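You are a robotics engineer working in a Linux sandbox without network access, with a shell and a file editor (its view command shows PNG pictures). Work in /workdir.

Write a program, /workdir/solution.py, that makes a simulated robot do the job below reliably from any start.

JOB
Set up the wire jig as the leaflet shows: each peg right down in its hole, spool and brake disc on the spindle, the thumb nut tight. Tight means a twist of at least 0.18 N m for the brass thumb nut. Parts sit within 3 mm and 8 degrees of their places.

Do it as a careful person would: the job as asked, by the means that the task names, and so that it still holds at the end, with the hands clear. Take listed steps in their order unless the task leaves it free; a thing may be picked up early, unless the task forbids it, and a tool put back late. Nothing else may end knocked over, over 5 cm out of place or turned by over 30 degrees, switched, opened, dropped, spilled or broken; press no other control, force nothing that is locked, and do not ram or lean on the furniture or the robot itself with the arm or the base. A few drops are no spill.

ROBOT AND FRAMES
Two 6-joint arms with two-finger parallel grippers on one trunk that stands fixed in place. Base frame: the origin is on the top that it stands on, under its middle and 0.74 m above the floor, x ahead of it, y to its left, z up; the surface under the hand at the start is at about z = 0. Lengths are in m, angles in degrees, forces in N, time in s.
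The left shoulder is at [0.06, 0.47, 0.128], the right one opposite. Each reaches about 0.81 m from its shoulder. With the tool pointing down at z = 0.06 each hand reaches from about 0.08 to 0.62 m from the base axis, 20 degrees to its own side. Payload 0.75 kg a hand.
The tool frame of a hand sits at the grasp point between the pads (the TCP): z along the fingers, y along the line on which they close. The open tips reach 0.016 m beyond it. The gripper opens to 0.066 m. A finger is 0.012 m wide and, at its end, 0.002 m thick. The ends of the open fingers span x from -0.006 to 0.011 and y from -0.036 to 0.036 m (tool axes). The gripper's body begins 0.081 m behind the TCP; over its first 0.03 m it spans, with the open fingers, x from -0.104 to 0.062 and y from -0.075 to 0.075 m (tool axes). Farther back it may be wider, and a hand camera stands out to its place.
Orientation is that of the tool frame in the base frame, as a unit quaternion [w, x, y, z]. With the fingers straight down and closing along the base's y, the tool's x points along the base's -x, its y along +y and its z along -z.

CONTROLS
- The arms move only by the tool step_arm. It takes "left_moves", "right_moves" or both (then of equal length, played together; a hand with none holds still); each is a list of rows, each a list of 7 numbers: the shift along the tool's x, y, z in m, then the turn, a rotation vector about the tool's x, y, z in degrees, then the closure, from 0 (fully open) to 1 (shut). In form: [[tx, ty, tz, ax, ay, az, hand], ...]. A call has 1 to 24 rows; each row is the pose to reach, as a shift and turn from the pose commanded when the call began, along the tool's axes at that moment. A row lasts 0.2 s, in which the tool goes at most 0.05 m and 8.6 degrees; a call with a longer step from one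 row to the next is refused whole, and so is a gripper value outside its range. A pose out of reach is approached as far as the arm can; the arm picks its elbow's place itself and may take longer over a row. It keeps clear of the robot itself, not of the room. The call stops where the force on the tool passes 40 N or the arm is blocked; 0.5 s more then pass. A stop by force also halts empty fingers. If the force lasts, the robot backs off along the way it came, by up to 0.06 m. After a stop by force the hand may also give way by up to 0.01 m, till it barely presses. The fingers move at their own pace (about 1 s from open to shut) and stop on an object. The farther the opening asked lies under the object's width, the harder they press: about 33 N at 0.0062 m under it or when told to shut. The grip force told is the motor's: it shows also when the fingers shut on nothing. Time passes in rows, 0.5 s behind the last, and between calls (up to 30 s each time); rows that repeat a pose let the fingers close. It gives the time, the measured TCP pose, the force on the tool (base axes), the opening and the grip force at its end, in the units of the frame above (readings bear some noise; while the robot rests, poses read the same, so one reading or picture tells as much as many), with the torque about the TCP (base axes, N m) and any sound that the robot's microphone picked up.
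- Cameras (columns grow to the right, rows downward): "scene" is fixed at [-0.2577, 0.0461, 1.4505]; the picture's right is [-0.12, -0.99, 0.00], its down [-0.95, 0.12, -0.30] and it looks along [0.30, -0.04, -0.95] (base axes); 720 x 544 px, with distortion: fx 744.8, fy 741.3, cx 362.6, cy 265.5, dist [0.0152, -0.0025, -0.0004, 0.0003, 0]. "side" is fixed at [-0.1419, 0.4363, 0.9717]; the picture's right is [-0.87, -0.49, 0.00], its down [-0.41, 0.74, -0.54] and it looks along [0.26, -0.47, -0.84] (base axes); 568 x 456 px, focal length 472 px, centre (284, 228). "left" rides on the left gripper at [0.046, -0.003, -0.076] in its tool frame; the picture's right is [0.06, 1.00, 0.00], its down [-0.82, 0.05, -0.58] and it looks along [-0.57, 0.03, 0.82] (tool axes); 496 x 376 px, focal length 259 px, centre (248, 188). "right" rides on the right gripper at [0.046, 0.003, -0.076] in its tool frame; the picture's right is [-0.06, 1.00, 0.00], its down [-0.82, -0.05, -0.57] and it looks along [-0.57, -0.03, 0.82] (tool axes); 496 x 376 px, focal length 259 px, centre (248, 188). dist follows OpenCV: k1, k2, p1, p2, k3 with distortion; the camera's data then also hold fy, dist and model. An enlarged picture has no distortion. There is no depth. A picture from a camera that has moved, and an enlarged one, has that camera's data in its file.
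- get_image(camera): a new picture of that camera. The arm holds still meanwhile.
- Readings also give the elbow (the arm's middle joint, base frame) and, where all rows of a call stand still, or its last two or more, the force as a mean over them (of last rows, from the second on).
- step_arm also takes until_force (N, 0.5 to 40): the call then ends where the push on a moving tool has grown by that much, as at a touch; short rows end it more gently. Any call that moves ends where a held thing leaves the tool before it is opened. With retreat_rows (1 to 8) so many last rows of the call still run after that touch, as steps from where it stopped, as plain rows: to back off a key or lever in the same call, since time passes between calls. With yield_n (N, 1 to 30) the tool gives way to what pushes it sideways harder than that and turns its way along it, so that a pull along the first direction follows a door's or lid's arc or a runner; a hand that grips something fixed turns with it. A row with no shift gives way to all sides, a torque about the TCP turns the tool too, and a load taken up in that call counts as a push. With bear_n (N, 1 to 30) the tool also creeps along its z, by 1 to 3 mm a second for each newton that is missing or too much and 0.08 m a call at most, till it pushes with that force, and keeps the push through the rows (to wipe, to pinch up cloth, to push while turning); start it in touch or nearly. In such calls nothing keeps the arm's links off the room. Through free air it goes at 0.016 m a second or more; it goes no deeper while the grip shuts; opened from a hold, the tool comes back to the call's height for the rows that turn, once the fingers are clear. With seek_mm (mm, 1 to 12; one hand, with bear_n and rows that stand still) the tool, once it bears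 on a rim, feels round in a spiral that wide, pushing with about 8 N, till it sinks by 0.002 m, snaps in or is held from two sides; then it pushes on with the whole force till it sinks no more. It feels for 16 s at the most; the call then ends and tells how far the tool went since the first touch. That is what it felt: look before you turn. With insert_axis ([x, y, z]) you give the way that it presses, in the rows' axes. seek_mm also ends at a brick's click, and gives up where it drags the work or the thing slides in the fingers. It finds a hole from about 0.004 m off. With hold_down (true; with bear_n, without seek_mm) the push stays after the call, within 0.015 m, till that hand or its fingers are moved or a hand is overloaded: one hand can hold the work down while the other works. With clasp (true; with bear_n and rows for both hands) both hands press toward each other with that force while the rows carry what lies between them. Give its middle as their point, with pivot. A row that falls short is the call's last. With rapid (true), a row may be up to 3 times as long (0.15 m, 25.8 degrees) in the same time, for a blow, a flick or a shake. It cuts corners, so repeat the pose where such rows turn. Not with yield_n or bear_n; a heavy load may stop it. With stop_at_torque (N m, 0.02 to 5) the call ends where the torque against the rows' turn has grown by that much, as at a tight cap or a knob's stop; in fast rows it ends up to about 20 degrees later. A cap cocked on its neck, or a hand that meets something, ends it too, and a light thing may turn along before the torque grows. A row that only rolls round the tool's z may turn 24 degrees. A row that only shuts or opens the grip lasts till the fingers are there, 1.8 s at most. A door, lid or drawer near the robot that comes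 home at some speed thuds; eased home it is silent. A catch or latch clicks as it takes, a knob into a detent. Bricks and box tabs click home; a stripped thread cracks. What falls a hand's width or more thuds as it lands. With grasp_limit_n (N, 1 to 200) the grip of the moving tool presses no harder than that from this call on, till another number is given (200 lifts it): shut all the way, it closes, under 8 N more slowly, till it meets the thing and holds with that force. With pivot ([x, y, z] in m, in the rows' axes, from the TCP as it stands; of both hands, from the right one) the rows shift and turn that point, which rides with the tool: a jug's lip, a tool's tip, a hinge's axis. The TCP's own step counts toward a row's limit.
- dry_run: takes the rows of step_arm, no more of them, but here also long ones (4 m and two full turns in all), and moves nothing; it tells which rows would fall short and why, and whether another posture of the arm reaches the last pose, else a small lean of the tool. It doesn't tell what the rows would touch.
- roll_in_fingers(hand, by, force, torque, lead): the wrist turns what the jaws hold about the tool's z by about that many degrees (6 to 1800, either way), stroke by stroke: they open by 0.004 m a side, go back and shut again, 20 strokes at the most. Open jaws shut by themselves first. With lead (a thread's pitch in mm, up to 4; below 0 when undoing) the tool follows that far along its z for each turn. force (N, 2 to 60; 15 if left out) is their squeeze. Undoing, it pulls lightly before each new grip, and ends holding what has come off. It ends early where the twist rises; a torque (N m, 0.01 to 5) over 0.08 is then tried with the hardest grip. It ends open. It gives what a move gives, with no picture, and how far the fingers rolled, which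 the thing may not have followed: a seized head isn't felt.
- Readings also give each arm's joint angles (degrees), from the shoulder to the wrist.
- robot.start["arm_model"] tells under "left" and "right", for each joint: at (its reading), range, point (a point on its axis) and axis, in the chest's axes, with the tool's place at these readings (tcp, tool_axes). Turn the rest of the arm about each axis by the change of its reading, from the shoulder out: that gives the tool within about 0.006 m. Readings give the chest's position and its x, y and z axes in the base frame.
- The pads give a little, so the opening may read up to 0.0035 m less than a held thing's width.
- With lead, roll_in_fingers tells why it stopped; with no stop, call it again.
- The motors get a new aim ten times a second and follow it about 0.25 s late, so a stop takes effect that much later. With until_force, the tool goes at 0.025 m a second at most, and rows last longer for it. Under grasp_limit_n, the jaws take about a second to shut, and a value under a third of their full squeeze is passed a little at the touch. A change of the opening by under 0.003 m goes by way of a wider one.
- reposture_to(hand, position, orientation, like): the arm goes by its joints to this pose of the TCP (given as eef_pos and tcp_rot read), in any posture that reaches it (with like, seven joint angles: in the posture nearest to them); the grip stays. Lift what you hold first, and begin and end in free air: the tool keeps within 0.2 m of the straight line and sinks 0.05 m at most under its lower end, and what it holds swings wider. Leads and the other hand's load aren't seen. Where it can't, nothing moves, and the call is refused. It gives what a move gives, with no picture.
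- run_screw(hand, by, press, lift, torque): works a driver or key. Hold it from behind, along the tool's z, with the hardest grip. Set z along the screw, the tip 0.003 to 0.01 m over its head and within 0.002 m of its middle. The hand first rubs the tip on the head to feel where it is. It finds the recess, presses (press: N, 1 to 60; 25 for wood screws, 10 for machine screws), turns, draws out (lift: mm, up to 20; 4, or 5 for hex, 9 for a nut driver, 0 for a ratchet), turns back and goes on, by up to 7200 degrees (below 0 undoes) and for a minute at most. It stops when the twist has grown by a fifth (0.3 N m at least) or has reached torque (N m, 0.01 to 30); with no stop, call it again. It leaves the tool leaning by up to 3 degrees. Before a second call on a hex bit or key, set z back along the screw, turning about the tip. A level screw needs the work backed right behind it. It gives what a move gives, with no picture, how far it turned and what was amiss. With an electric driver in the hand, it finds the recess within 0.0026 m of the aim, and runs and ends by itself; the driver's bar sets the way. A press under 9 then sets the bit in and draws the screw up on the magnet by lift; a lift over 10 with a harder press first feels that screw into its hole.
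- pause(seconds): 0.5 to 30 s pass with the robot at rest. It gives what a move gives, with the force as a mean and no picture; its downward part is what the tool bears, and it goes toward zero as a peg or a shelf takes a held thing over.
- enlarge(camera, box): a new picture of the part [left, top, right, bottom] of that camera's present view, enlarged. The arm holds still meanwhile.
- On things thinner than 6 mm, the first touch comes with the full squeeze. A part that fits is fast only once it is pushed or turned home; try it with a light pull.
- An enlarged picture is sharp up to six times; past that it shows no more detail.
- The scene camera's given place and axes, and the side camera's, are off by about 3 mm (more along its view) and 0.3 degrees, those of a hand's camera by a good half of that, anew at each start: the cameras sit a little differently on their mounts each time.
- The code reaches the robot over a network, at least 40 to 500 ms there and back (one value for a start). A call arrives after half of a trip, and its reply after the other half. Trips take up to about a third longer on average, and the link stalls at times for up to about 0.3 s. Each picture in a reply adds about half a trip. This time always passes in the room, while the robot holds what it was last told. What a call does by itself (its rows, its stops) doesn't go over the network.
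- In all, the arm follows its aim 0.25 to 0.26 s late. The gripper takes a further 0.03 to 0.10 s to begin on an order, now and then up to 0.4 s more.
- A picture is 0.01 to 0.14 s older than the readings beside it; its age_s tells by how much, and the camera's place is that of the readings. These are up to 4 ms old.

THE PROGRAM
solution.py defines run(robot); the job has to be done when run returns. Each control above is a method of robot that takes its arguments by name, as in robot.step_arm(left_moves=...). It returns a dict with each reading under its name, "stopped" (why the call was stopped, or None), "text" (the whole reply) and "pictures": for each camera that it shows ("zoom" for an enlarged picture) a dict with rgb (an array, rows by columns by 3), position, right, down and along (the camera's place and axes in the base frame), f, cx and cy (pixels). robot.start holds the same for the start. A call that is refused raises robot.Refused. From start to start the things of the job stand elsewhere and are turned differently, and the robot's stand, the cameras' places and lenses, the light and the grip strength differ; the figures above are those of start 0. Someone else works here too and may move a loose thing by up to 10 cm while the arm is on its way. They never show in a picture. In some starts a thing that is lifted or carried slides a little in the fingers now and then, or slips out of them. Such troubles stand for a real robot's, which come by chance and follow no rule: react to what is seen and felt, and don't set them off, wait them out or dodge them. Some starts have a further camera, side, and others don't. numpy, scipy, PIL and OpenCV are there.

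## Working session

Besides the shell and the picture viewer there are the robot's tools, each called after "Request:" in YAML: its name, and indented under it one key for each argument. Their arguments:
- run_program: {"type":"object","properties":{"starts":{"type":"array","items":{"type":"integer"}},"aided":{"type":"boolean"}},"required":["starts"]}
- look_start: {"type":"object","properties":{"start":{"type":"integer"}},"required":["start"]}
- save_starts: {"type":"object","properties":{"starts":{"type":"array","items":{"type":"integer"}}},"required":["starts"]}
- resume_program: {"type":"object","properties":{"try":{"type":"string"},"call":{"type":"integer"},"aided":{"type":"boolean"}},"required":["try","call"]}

Start 0 reads:
time: 0.0
left_eef_pos: [0.279, 0.3123, 0.3333]
left_tcp_rot: [-0.007, 0.0, 1.0, 0.005]
left_contact_force: [-0.3, -0.5, 0.1]
left_ft_torque: [0.01, 0.04, -0.01]
left_grip_width: 0.0659
left_finger_force: 0.1
left_joint angles: [35.7, -13.0, 0.0, 83.6, 0.0, 110.4, 35.6]
left_elbow: [0.0519, 0.476, 0.434]
right_eef_pos: [0.3949, -0.4697, 0.2025]
right_tcp_rot: [-0.009, 0.003, 1.0, 0.0]
right_contact_force: [0.6, 0.0, -0.1]
right_ft_torque: [0.01, 0.01, -0.02]
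right_grip_width: 0.0659
right_finger_force: 0.1
right_joint angles: [0.1, -3.7, 0.0, 99.3, 0.0, 85.5, 0.3]
right_elbow: [0.1003, -0.47, 0.431]
chest position: [-0.0, -0.0, 0.128]
chest axes: [[1.0, 0.0, 0.0], [0.0, 1.0, 0.0], [0.0, 0.0, 1.0]]
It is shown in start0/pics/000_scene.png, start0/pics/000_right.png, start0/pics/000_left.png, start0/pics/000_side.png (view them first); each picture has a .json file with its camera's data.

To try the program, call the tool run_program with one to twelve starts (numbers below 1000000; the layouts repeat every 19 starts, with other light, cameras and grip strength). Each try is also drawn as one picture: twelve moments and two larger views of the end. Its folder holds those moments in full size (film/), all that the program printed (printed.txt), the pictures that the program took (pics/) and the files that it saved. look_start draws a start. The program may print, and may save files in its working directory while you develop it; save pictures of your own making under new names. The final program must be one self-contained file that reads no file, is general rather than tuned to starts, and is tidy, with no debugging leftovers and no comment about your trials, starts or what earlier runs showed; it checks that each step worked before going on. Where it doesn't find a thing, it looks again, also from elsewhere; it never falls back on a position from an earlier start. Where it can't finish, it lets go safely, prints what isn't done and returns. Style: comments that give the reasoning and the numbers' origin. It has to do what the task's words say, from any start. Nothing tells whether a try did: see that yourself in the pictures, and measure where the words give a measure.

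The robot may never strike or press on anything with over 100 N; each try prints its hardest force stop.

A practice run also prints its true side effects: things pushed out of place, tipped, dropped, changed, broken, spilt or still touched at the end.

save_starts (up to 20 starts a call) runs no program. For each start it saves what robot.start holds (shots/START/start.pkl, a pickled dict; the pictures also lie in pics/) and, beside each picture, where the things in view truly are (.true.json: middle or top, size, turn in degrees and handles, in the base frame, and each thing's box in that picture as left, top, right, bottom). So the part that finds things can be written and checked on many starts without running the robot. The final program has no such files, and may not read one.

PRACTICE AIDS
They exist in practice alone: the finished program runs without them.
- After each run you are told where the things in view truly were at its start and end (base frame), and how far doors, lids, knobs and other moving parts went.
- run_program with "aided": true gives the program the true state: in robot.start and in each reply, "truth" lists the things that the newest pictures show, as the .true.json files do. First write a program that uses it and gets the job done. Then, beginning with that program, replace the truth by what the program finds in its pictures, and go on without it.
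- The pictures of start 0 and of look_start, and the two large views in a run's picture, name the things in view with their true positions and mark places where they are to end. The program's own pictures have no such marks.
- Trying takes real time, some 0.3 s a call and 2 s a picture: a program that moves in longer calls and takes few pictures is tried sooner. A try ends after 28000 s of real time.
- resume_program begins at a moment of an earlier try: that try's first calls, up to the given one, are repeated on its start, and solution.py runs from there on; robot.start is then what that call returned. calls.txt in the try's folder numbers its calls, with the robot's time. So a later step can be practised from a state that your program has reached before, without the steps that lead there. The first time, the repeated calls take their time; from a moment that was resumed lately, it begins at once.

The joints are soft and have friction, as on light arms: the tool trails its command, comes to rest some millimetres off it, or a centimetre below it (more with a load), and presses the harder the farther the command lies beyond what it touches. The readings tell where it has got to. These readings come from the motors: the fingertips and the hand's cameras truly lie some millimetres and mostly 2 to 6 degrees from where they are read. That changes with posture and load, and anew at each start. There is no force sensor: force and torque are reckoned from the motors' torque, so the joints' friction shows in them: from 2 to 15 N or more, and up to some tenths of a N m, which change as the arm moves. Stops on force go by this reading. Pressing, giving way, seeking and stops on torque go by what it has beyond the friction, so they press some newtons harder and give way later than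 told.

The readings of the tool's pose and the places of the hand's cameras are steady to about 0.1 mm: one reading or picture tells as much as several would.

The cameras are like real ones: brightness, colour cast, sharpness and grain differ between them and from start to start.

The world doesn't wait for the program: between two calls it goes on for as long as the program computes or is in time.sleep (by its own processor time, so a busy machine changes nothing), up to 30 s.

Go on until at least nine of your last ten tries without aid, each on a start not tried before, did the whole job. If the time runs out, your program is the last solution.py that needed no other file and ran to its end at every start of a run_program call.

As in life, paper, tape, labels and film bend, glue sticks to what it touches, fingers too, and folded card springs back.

```bash
cd /workdir; ls -laR . | head -50; cat start0/pics/*.json; nproc; free -g; python3 -V
```

```text
.:
total 16
drwxr-xr-x  4 agent agent 4096 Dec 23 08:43 .
drwxr-xr-x 22 root  root  4096 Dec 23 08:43 ..
drwxr-xr-x  2 agent agent 4096 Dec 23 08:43 pics
drwxr-xr-x  3 agent agent 4096 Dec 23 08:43 start0

./pics:
total 8
drwxr-xr-x 2 agent agent 4096 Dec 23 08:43 .
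drwxr-xr-x 4 agent agent 4096 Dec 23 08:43 ..

./start0:
total 12
drwxr-xr-x 3 agent agent 4096 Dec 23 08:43 .
drwxr-xr-x 4 agent agent 4096 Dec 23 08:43 ..
drwxr-xr-x 2 agent agent 4096 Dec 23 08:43 pics

./start0/pics:
total 1404
drwxr-xr-x 2 agent agent   4096 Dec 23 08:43 .
drwxr-xr-x 3 agent agent   4096 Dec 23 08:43 ..
-rw-r--r-- 1 agent agent    197 Jan  1  1970 000_left.json
-rw-r--r-- 1 agent agent 179586 Jan  1  1970 000_left.png
-rw-r--r-- 1 agent agent    199 Jan  1  1970 000_right.json
-rw-r--r-- 1 agent agent 245630 Jan  1  1970 000_right.png
-rw-r--r-- 1 agent agent    279 Jan  1  1970 000_scene.json
-rw-r--r-- 1 agent agent 592719 Jan  1  1970 000_scene.png
-rw-r--r-- 1 agent agent    200 Jan  1  1970 000_side.json
-rw-r--r-- 1 agent agent 391478 Jan  1  1970 000_side.png
{"position": [0.2337, 0.3077, 0.4092], "right": [-0.0593, 0.9982, 0.0102], "down": [0.8254, 0.0433, 0.563], "along": [0.5615, 0.0418, -0.8264], "f": 259.0, "cx": 248.0, "cy": 188.0, "age_s": 0.033}{"position": [0.3496, -0.4664, 0.2785], "right": [0.0646, 0.9979, -0.0027], "down": [0.8274, -0.052, 0.5592], "along": [0.5578, -0.0384, -0.829], "f": 259.0, "cx": 248.0, "cy": 188.0, "age_s": 0.016}{"position": [-0.2577, 0.0461, 1.4505], "right": [-0.1224, -0.9925, 0.0], "down": [-0.9462, 0.1167, -0.3017], "along": [0.2994, -0.0369, -0.9534], "f": 744.8, "cx": 362.6, "cy": 265.5, "fy": 741.3, "dist": [0.0152, -0.0025, -0.0004, 0.0003, 0], "model": "radial", "age_s": 0.076}{"position": [-0.1419, 0.4363, 0.9717], "right": [-0.8743, -0.4855, 0.0], "down": [-0.4083, 0.7354, -0.5408], "along": [0.2625, -0.4728, -0.8412], "f": 471.7, "cx": 284.0, "cy": 228.0, "age_s": 0.074}2
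               total        used        free      shared  buff/cache   available
Mem:               3           0           3           0           0           3
Swap:              0           0           0
Python 3.13.15
```

View /workdir/start0/pics/000_scene.png

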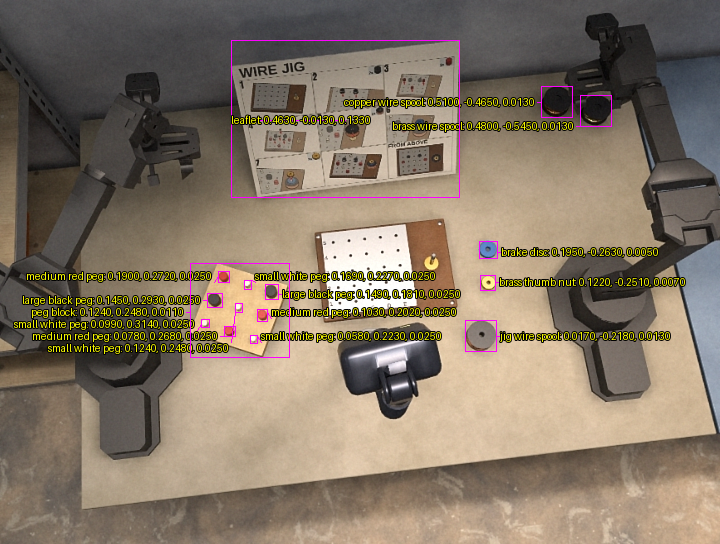

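View /workdir/start0/pics/000_right.png

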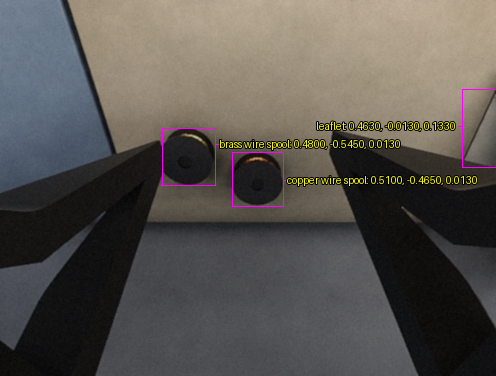

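View /workdir/start0/pics/000_left.png

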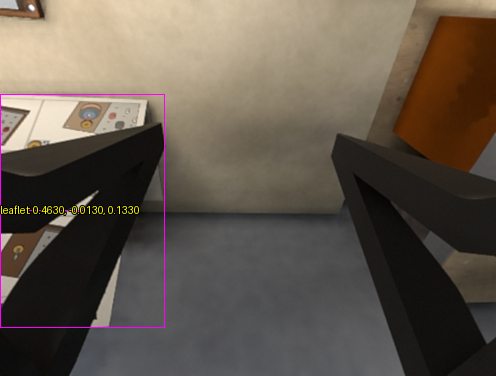

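View /workdir/start0/pics/000_side.png

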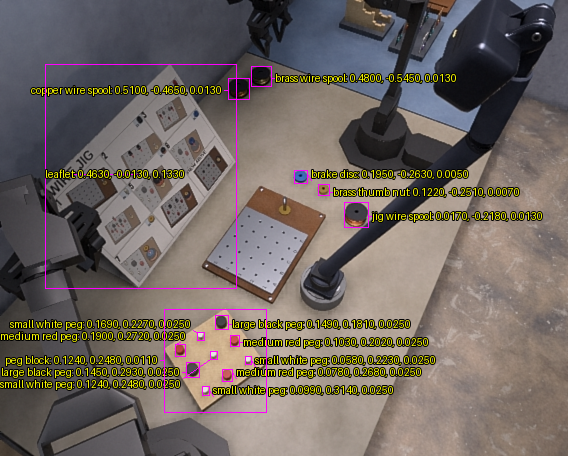

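Request:
save_starts:
  starts: [0,1,2,3,4,5,6,7,8,9,10,11,12,13,14,15,16,17,18]

```text
shots/0: start.pkl, pics/000_scene.true.json, pics/000_right.true.json, pics/000_left.true.json, pics/000_side.true.json
shots/1: start.pkl, pics/000_scene.true.json, pics/000_right.true.json, pics/000_left.true.json, pics/000_side.true.json
shots/2: start.pkl, pics/000_scene.true.json, pics/000_right.true.json, pics/000_left.true.json, pics/000_side.true.json
shots/3: start.pkl, pics/000_scene.true.json, pics/000_right.true.json, pics/000_left.true.json, pics/000_side.true.json
shots/4: start.pkl, pics/000_scene.true.json, pics/000_right.true.json, pics/000_left.true.json, pics/000_side.true.json
shots/5: start.pkl, pics/000_scene.true.json, pics/000_right.true.json, pics/000_left.true.json, pics/000_side.true.json
shots/6: start.pkl, pics/000_scene.true.json, pics/000_right.true.json, pics/000_left.true.json, pics/000_side.true.json
shots/7: start.pkl, pics/000_scene.true.json, pics/000_right.true.json, pics/000_left.true.json, pics/000_side.true.json
shots/8: start.pkl, pics/000_scene.true.json, pics/000_right.true.json, pics/000_left.true.json, pics/000_side.true.json
shots/9: start.pkl, pics/000_scene.true.json, pics/000_right.true.json, pics/000_left.true.json, pics/000_side.true.json
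shots/10: start.pkl, pics/000_scene.true.json, pics/000_right.true.json, pics/000_left.true.json, pics/000_side.true.json
shots/11: start.pkl, pics/000_scene.true.json, pics/000_right.true.json, pics/000_left.true.json, pics/000_side.true.json
shots/12: start.pkl, pics/000_scene.true.json, pics/000_right.true.json, pics/000_left.true.json, pics/000_side.true.json
shots/13: start.pkl, pics/000_scene.true.json, pics/000_right.true.json, pics/000_left.true.json, pics/000_side.true.json
shots/14: start.pkl, pics/000_scene.true.json, pics/000_right.true.json, pics/000_left.true.json, pics/000_side.true.json
shots/15: start.pkl, pics/000_scene.true.json, pics/000_right.true.json, pics/000_left.true.json, pics/000_side.true.json
shots/16: start.pkl, pics/000_scene.true.json, pics/000_right.true.json, pics/000_left.true.json, pics/000_side.true.json
shots/17: start.pkl, pics/000_scene.true.json, pics/000_right.true.json, pics/000_left.true.json, pics/000_side.true.json
shots/18: start.pkl, pics/000_scene.true.json, pics/000_right.true.json, pics/000_left.true.json, pics/000_side.true.json
```

```bash
cd /workdir; ls -R shots/0; cat shots/0/pics/000_scene.true.json; python3 -c "
import pickle,pprint
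s=pickle.load(open('shots/0/start.pkl','rb'))
for k,v in s.items():
    if k=='pictures':
        for c,p in v.items(): print(c,{a:(b.shape if hasattr(b,'shape') and a=='rgb' else b) for a,b in p.items()})
    else: print(k, repr(v))
"; pip list 2>/dev/null
```

```text
shots/0:
pics
start.pkl

shots/0/pics:
000_left.json
000_left.png
000_left.true.json
000_right.json
000_right.png
000_right.true.json
000_scene.json
000_scene.png
000_scene.true.json
000_side.json
000_side.png
000_side.true.json
{"time_s": 0.0, "things": [{"name": "large black peg", "centre": [0.145, 0.293, 0.025], "size": [0.024, 0.024, 0.029], "yaw": -115.0, "tilt": 0, "foot_top_z": [0.01, 0.039], "box": [207, 293, 222, 307]}, {"name": "large black peg", "centre": [0.149, 0.181, 0.025], "size": [0.024, 0.024, 0.029], "yaw": -115.0, "tilt": 0, "foot_top_z": [0.01, 0.039], "box": [265, 284, 278, 299]}, {"name": "medium red peg", "centre": [0.078, 0.268, 0.025], "size": [0.018, 0.018, 0.029], "yaw": -115.0, "tilt": 0, "foot_top_z": [0.01, 0.039], "box": [224, 326, 235, 336]}, {"name": "medium red peg", "centre": [0.19, 0.272, 0.025], "size": [0.018, 0.018, 0.029], "yaw": -115.0, "tilt": 0, "foot_top_z": [0.01, 0.039], "box": [218, 271, 229, 282]}, {"name": "medium red peg", "centre": [0.103, 0.202, 0.025], "size": [0.018, 0.018, 0.029], "yaw": -115.0, "tilt": 0, "foot_top_z": [0.01, 0.039], "box": [257, 309, 267, 321]}, {"name": "small white peg", "centre": [0.099, 0.314, 0.025], "size": [0.012, 0.012, 0.029], "yaw": -115.0, "tilt": 0, "foot_top_z": [0.01, 0.039], "box": [201, 319, 209, 327]}, {"name": "small white peg", "centre": [0.169, 0.227, 0.025], "size": [0.012, 0.012, 0.029], "yaw": -115.0, "tilt": 0, "foot_top_z": [0.01, 0.039], "box": [244, 280, 251, 289]}, {"name": "small white peg", "centre": [0.058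, 0.223, 0.025], "size": [0.012, 0.012, 0.029], "yaw": -115.0, "tilt": 0, "foot_top_z": [0.01, 0.039], "box": [250, 335, 257, 343]}, {"name": "small white peg", "centre": [0.124, 0.248, 0.025], "size": [0.012, 0.012, 0.029], "yaw": -115.0, "tilt": 0, "foot_top_z": [0.01, 0.039], "box": [235, 303, 242, 312]}, {"name": "jig wire spool", "centre": [0.017, -0.218, 0.013], "size": [0.056, 0.056, 0.026], "yaw": -88.0, "tilt": 0, "foot_top_z": [0.0, 0.026], "box": [465, 320, 496, 351]}, {"name": "brake disc", "centre": [0.195, -0.263, 0.005], "size": [0.036, 0.036, 0.01], "yaw": 74.0, "tilt": 0, "foot_top_z": [0.0, 0.01], "box": [479, 241, 497, 258]}, {"name": "brass thumb nut", "centre": [0.122, -0.251, 0.007], "size": [0.028, 0.028, 0.014], "yaw": 94.0, "tilt": 0, "foot_top_z": [0.0, 0.014], "box": [480, 275, 495, 290]}, {"name": "brass wire spool", "centre": [0.48, -0.545, 0.013], "size": [0.06, 0.06, 0.026], "yaw": -90.0, "tilt": 0, "foot_top_z": [0.0, 0.026], "box": [580, 95, 611, 126]}, {"name": "copper wire spool", "centre": [0.51, -0.465, 0.013], "size": [0.06, 0.06, 0.026], "yaw": -90.0, "tilt": 0, "foot_top_z": [0.0, 0.026], "box": [541, 86, 572, 117]}, {"name": "peg block", "centre": [0.124, 0.248, 0.011], "size": [0.15, 0.15, 0.021], "yaw": -115.0, "tilt": 0, "foot_top_z": [0.0, 0.021], "box": [190, 263, 289, 357]}, {"name": "leaflet", "centre": [0.463, -0.013, 0.133], "size": [0.42, 0.193, 0.265], "yaw": -89.0, "tilt": 0, "foot_top_z": [0.0, 0.265], "box": [231, 40, 459, 197]}]}stopped None
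text 'time: 0.0\nleft_eef_pos: [0.279, 0.3123, 0.3333]\nleft_tcp_rot: [-0.007, 0.0, 1.0, 0.005]\nleft_contact_force: [-0.3, -0.5, 0.1]\nleft_ft_torque: [0.01, 0.04, -0.01]\nleft_grip_width: 0.0659\nleft_finger_force: 0.1\nleft_joint angles: [35.7, -13.0, 0.0, 83.6, 0.0, 110.4, 35.6]\nleft_elbow: [0.0519, 0.476, 0.434]\nright_eef_pos: [0.3949, -0.4697, 0.2025]\nright_tcp_rot: [-0.009, 0.003, 1.0, 0.0]\nright_contact_force: [0.6, 0.0, -0.1]\nright_ft_torque: [0.01, 0.01, -0.02]\nright_grip_width: 0.0659\nright_finger_force: 0.1\nright_joint angles: [0.1, -3.7, 0.0, 99.3, 0.0, 85.5, 0.3]\nright_elbow: [0.1003, -0.47, 0.431]\nchest position: [-0.0, -0.0, 0.128]\nchest axes: [[1.0, 0.0, 0.0], [0.0, 1.0, 0.0], [0.0, 0.0, 1.0]]'
time 0.0
left_eef_pos [0.279, 0.3123, 0.3333]
left_tcp_rot [-0.007, 0.0, 1.0, 0.005]
left_contact_force [-0.3, -0.5, 0.1]
left_ft_torque [0.01, 0.04, -0.01]
left_grip_width 0.0659
left_finger_force 0.1
left_joint angles [35.7, -13.0, 0.0, 83.6, 0.0, 110.4, 35.6]
left_elbow [0.0519, 0.476, 0.434]
right_eef_pos [0.3949, -0.4697, 0.2025]
right_tcp_rot [-0.009, 0.003, 1.0, 0.0]
right_contact_force [0.6, 0.0, -0.1]
right_ft_torque [0.01, 0.01, -0.02]
right_grip_width 0.0659
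right_finger_force 0.1
right_joint angles [0.1, -3.7, 0.0, 99.3, 0.0, 85.5, 0.3]
right_elbow [0.1003, -0.47, 0.431]
chest position [-0.0, -0.0, 0.128]
chest axes [[1.0, 0.0, 0.0], [0.0, 1.0, 0.0], [0.0, 0.0, 1.0]]
scene {'position': array([-0.2577,  0.0461,  1.4505]), 'right': array([-0.1224, -0.9925,  0.    ]), 'down': array([-0.9462,  0.1167, -0.3017]), 'along': array([ 0.2994, -0.0369, -0.9534]), 'f': 744.8, 'cx': 362.6, 'cy': 265.5, 'fy': 741.3, 'dist': array([ 0.0152, -0.0025, -0.0004,  0.0003,  0.    ]), 'model': 'radial', 'age_s': 0.076, 'rgb': (544, 720, 3)}
right {'position': array([ 0.3496, -0.4664,  0.2785]), 'right': array([ 0.0646,  0.9979, -0.0027]), 'down': array([ 0.8274, -0.052 ,  0.5592]), 'along': array([ 0.5578, -0.0384, -0.829 ]), 'f': 259.0, 'cx': 248.0, 'cy': 188.0, 'age_s': 0.016, 'rgb': (376, 496, 3)}
left {'position': array([0.2337, 0.3077, 0.4092]), 'right': array([-0.0593,  0.9982,  0.0102]), 'down': array([0.8254, 0.0433, 0.563 ]), 'along': array([ 0.5615,  0.0418, -0.8264]), 'f': 259.0, 'cx': 248.0, 'cy': 188.0, 'age_s': 0.033, 'rgb': (376, 496, 3)}
side {'position': array([-0.1419,  0.4363,  0.9717]), 'right': array([-0.8743, -0.4855,  0.    ]), 'down': array([-0.4083,  0.7354, -0.5408]), 'along': array([ 0.2625, -0.4728, -0.8412]), 'f': 471.7, 'cx': 284.0, 'cy': 228.0, 'age_s': 0.074, 'rgb': (456, 568, 3)}
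arm_model {'left': {'at': [35.73, -13.0, 0.0, 83.63, 0.01, 110.39, 35.64], 'range': [[-175.0, 175.0], [-104.0, 70.0], [0.0, 0.0], [2.0, 178.0], [-175.0, 175.0], [-105.0, 126.0], [-175.0, 175.0]], 'point': [[0.06, 0.47, -0.048], [0.06, 0.47, 0.0], [0.06, 0.47, 0.0], [0.0523, 0.4755, 0.3057], [0.2055, 0.3653, 0.3721], [0.2821, 0.3102, 0.4052], [0.2805, 0.3113, 0.3005]], 'axis': [[0.0, 0.0, -1.0], [0.584, 0.8117, 0.0], [0.0, 0.0, 0.0], [0.584, 0.8117, 0.0], [-0.7658, 0.551, -0.3316], [0.584, 0.8117, -0.0001], [0.0145, -0.0103, 0.9998]], 'slides': [False, False, False, False, False, False, False], 'tcp': [0.2792, 0.3123, 0.2055], 'tool_axes': [[-0.9999, 0.0008, 0.0137], [0.0009, 0.9999, 0.0103], [-0.0137, 0.0103, -0.9999]]}, 'right': {'at': [0.05, -3.71, 0.0, 99.27, -0.02, 85.51, 0.3], 'range': [[-175.0, 175.0], [-104.0, 70.0], [0.0, 0.0], [2.0, 178.0], [-175.0, 175.0], [-105.0, 126.0], [-175.0, 175.0]], 'point': [[0.06, -0.47, -0.048], [0.06, -0.47, 0.0], [0.06, -0.47, 0.0], [0.1, -0.47, 0.3033], [0.2991, -0.4698, 0.2839], [0.3986, -0.4697, 0.2742], [0.3966, -0.4698, 0.1695]], 'axis': [[0.0, 0.0, 1.0], [-0.0009, 1.0, 0.0], [0.0, 0.0, 0.0], [-0.0009, 1.0, 0.0], [0.9953, 0.0009, -0.0968], [-0.0009, 1.0, -0.0004], [-0.0186, -0.0005, -0.9998]], 'slides': [False, False, False, False, False, False, False], 'tcp': [0.3949, -0.4698, 0.0745], 'tool_axes': [[-0.9998, 0.0051, 0.0178], [0.0051, 1.0, -0.0005], [-0.0178, -0.0005, -0.9998]]}}
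```

```bash
cd /workdir; python3 -c "
import numpy, scipy, cv2, PIL; print(numpy.__version__, scipy.__version__, cv2.__version__, PIL.__version__)
import pickle, numpy as np
ims=[]
for i in range(19):
    s=pickle.load(open(f'shots/{i}/start.pkl','rb'))
    im=s['pictures']['scene']['rgb'].copy()
    print(i, list(s['pictures']), im.shape, s['pictures']['scene']['position'], s['pictures']['scene']['f'], s['left_eef_pos'], s['right_eef_pos'], s['arm_model']['left']['point'][0], s['arm_model']['right']['point'][0], s['chest position'])
    im=cv2.resize(im,(720,544))
    cv2.putText(im,str(i),(10,30),0,1,(255,255,0),2)
    ims.append(im)
ims.append(ims[0]*0)
for k in range(5):
    g=np.vstack([np.hstack(ims[4*k:4*k+2]),np.hstack(ims[4*k+2:4*k+4])])
    cv2.imwrite(f'/tmp/m{k}.png',g[:,:,::-1])
"; python3 -c "import matplotlib" ; python3 -c "import torch"; python3 -c "import sklearn"; python3 -c "import numba"; which gcc g++ cc
```

```text
2.3.5 1.16.1 4.12.0 12.3.0
0 ['scene', 'right', 'left', 'side'] (544, 720, 3) [-0.2577  0.0461  1.4505] 744.8 [0.279, 0.3123, 0.3333] [0.3949, -0.4697, 0.2025] [0.06, 0.47, -0.048] [0.06, -0.47, -0.048] [-0.0, -0.0, 0.128]
1 ['scene', 'right', 'left', 'side'] (544, 720, 3) [-0.2302 -0.2473  1.4425] 722.9 [0.2752, 0.3596, 0.3664] [0.3946, -0.4698, 0.2021] [0.06, 0.47, -0.048] [0.06, -0.47, -0.048] [0.0001, -0.0001, 0.128]
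2 ['scene', 'right', 'left', 'side'] (544, 720, 3) [0.0211 0.2488 0.9916] 588.1 [0.3021, 0.29, 0.3243] [0.2876, -0.0115, 0.2364] [0.06, 0.47, -0.048] [0.06, -0.47, -0.048] [-0.0, -0.0002, 0.128]
3 ['scene', 'right', 'left', 'side'] (544, 720, 3) [-0.0097  0.026   1.0684] 700.3 [0.3323, 0.2556, 0.2663] [0.2853, -0.0293, 0.2358] [0.06, 0.47, -0.048] [0.06, -0.47, -0.048] [0.0, -0.0001, 0.1282]
4 ['scene', 'right', 'left', 'side'] (544, 720, 3) [-0.0097  0.2991  1.0866] 600.9 [0.403, 0.4052, 0.2391] [0.2855, -0.0354, 0.2753] [0.06, 0.47, -0.048] [0.06, -0.47, -0.048] [-0.0001, 0.0, 0.1281]
5 ['scene', 'right', 'left', 'side'] (544, 720, 3) [ 0.1108 -0.1887  1.1377] 633.0 [0.3094, 0.2821, 0.2686] [0.3472, -0.0551, 0.236] [0.06, 0.47, -0.048] [0.06, -0.47, -0.048] [-0.0001, -0.0001, 0.1279]
6 ['scene', 'right', 'left', 'side'] (544, 720, 3) [-0.0881 -0.0605  1.1124] 590.1 [0.2935, 0.351, 0.3312] [0.3945, -0.4696, 0.2021] [0.06, 0.47, -0.048] [0.06, -0.47, -0.048] [-0.0001, 0.0001, 0.1279]
7 ['scene', 'right', 'left', 'side'] (544, 720, 3) [0.0459 0.1226 1.189 ] 528.3 [0.367, 0.4735, 0.3185] [0.3948, -0.469, 0.2022] [0.06, 0.47, -0.048] [0.06, -0.47, -0.048] [0.0001, 0.0002, 0.128]
8 ['scene', 'right', 'left', 'side'] (544, 720, 3) [-0.0245 -0.2264  1.0497] 715.9 [0.3108, 0.2808, 0.3265] [0.3948, -0.4709, 0.2025] [0.06, 0.47, -0.048] [0.06, -0.47, -0.048] [0.0001, -0.0001, 0.1279]
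9 ['scene', 'right', 'left', 'side'] (544, 720, 3) [-0.2022 -0.0799  1.4147] 744.8 [0.3123, 0.2796, 0.3382] [0.3946, -0.4702, 0.2018] [0.06, 0.47, -0.048] [0.06, -0.47, -0.048] [-0.0, -0.0001, 0.128]
10 ['scene', 'right', 'left', 'side'] (544, 720, 3) [-0.0705  0.2817  1.0848] 676.5 [0.3935, 0.428, 0.2726] [0.3949, -0.4701, 0.2023] [0.06, 0.47, -0.048] [0.06, -0.47, -0.048] [0.0, -0.0, 0.1279]
11 ['scene', 'right', 'left', 'side'] (544, 720, 3) [-0.1609 -0.1114  1.1175] 596.6 [0.3798, 0.4501, 0.2684] [0.3947, -0.4699, 0.2024] [0.06, 0.47, -0.048] [0.06, -0.47, -0.048] [0.0001, 0.0, 0.1281]
12 ['scene', 'right', 'left', 'side'] (544, 720, 3) [-0.0373 -0.0429  1.006 ] 720.0 [0.3111, 0.1669, 0.2379] [0.3449, -0.0694, 0.2362] [0.06, 0.47, -0.048] [0.06, -0.47, -0.048] [0.0, -0.0001, 0.128]
13 ['scene', 'right', 'left', 'side'] (544, 720, 3) [-0.1009 -0.1837  1.0488] 602.2 [0.2805, 0.3116, 0.2968] [0.3949, -0.4699, 0.2022] [0.06, 0.47, -0.048] [0.06, -0.47, -0.048] [0.0, -0.0002, 0.1281]
14 ['scene', 'right', 'left', 'side'] (544, 720, 3) [-0.171   0.1262  1.1343] 617.6 [0.321, 0.476, 0.3011] [0.3946, -0.4698, 0.2018] [0.06, 0.47, -0.048] [0.06, -0.47, -0.048] [0.0001, 0.0001, 0.128]
15 ['scene', 'right', 'left', 'side'] (544, 720, 3) [ 0.091  -0.0264  1.0904] 591.6 [0.311, 0.4323, 0.291] [0.395, -0.4697, 0.2023] [0.06, 0.47, -0.048] [0.06, -0.47, -0.048] [0.0001, 0.0001, 0.1279]
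16 ['scene', 'right', 'left', 'side'] (544, 720, 3) [-0.1623 -0.0451  1.0853] 592.5 [0.3197, 0.3443, 0.3166] [0.3942, -0.4695, 0.2016] [0.06, 0.47, -0.048] [0.06, -0.47, -0.048] [0.0001, -0.0001, 0.1281]
17 ['scene', 'right', 'left', 'side'] (544, 720, 3) [-0.0389 -0.0481  1.109 ] 736.2 [0.3317, 0.2556, 0.2385] [0.2856, -0.0311, 0.236] [0.06, 0.47, -0.048] [0.06, -0.47, -0.048] [0.0, 0.0001, 0.1278]
18 ['scene', 'right', 'left', 'side'] (544, 720, 3) [-0.0014  0.0416  1.109 ] 649.3 [0.3679, 0.4348, 0.3163] [0.2858, -0.0277, 0.2363] [0.06, 0.47, -0.048] [0.06, -0.47, -0.048] [-0.0, 0.0001, 0.128]Traceback (most recent call last):
  File "<string>", line 1, in <module>
    import matplotlib
ModuleNotFoundError: No module named 'matplotlib'
Traceback (most recent call last):
  File "<string>", line 1, in <module>
    import torch
ModuleNotFoundError: No module named 'torch'
Traceback (most recent call last):
  File "<string>", line 1, in <module>
    import sklearn
ModuleNotFoundError: No module named 'sklearn'
Traceback (most recent call last):
  File "<string>", line 1, in <module>
    import numba
ModuleNotFoundError: No module named 'numba'
which: no gcc in (/usr/local/sbin:/usr/local/bin:/usr/sbin:/usr/bin:/sbin:/bin)
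which: no g++ in (/usr/local/sbin:/usr/local/bin:/usr/sbin:/usr/bin:/sbin:/bin)
which: no cc in (/usr/local/sbin:/usr/local/bin:/usr/sbin:/usr/bin:/sbin:/bin)
```

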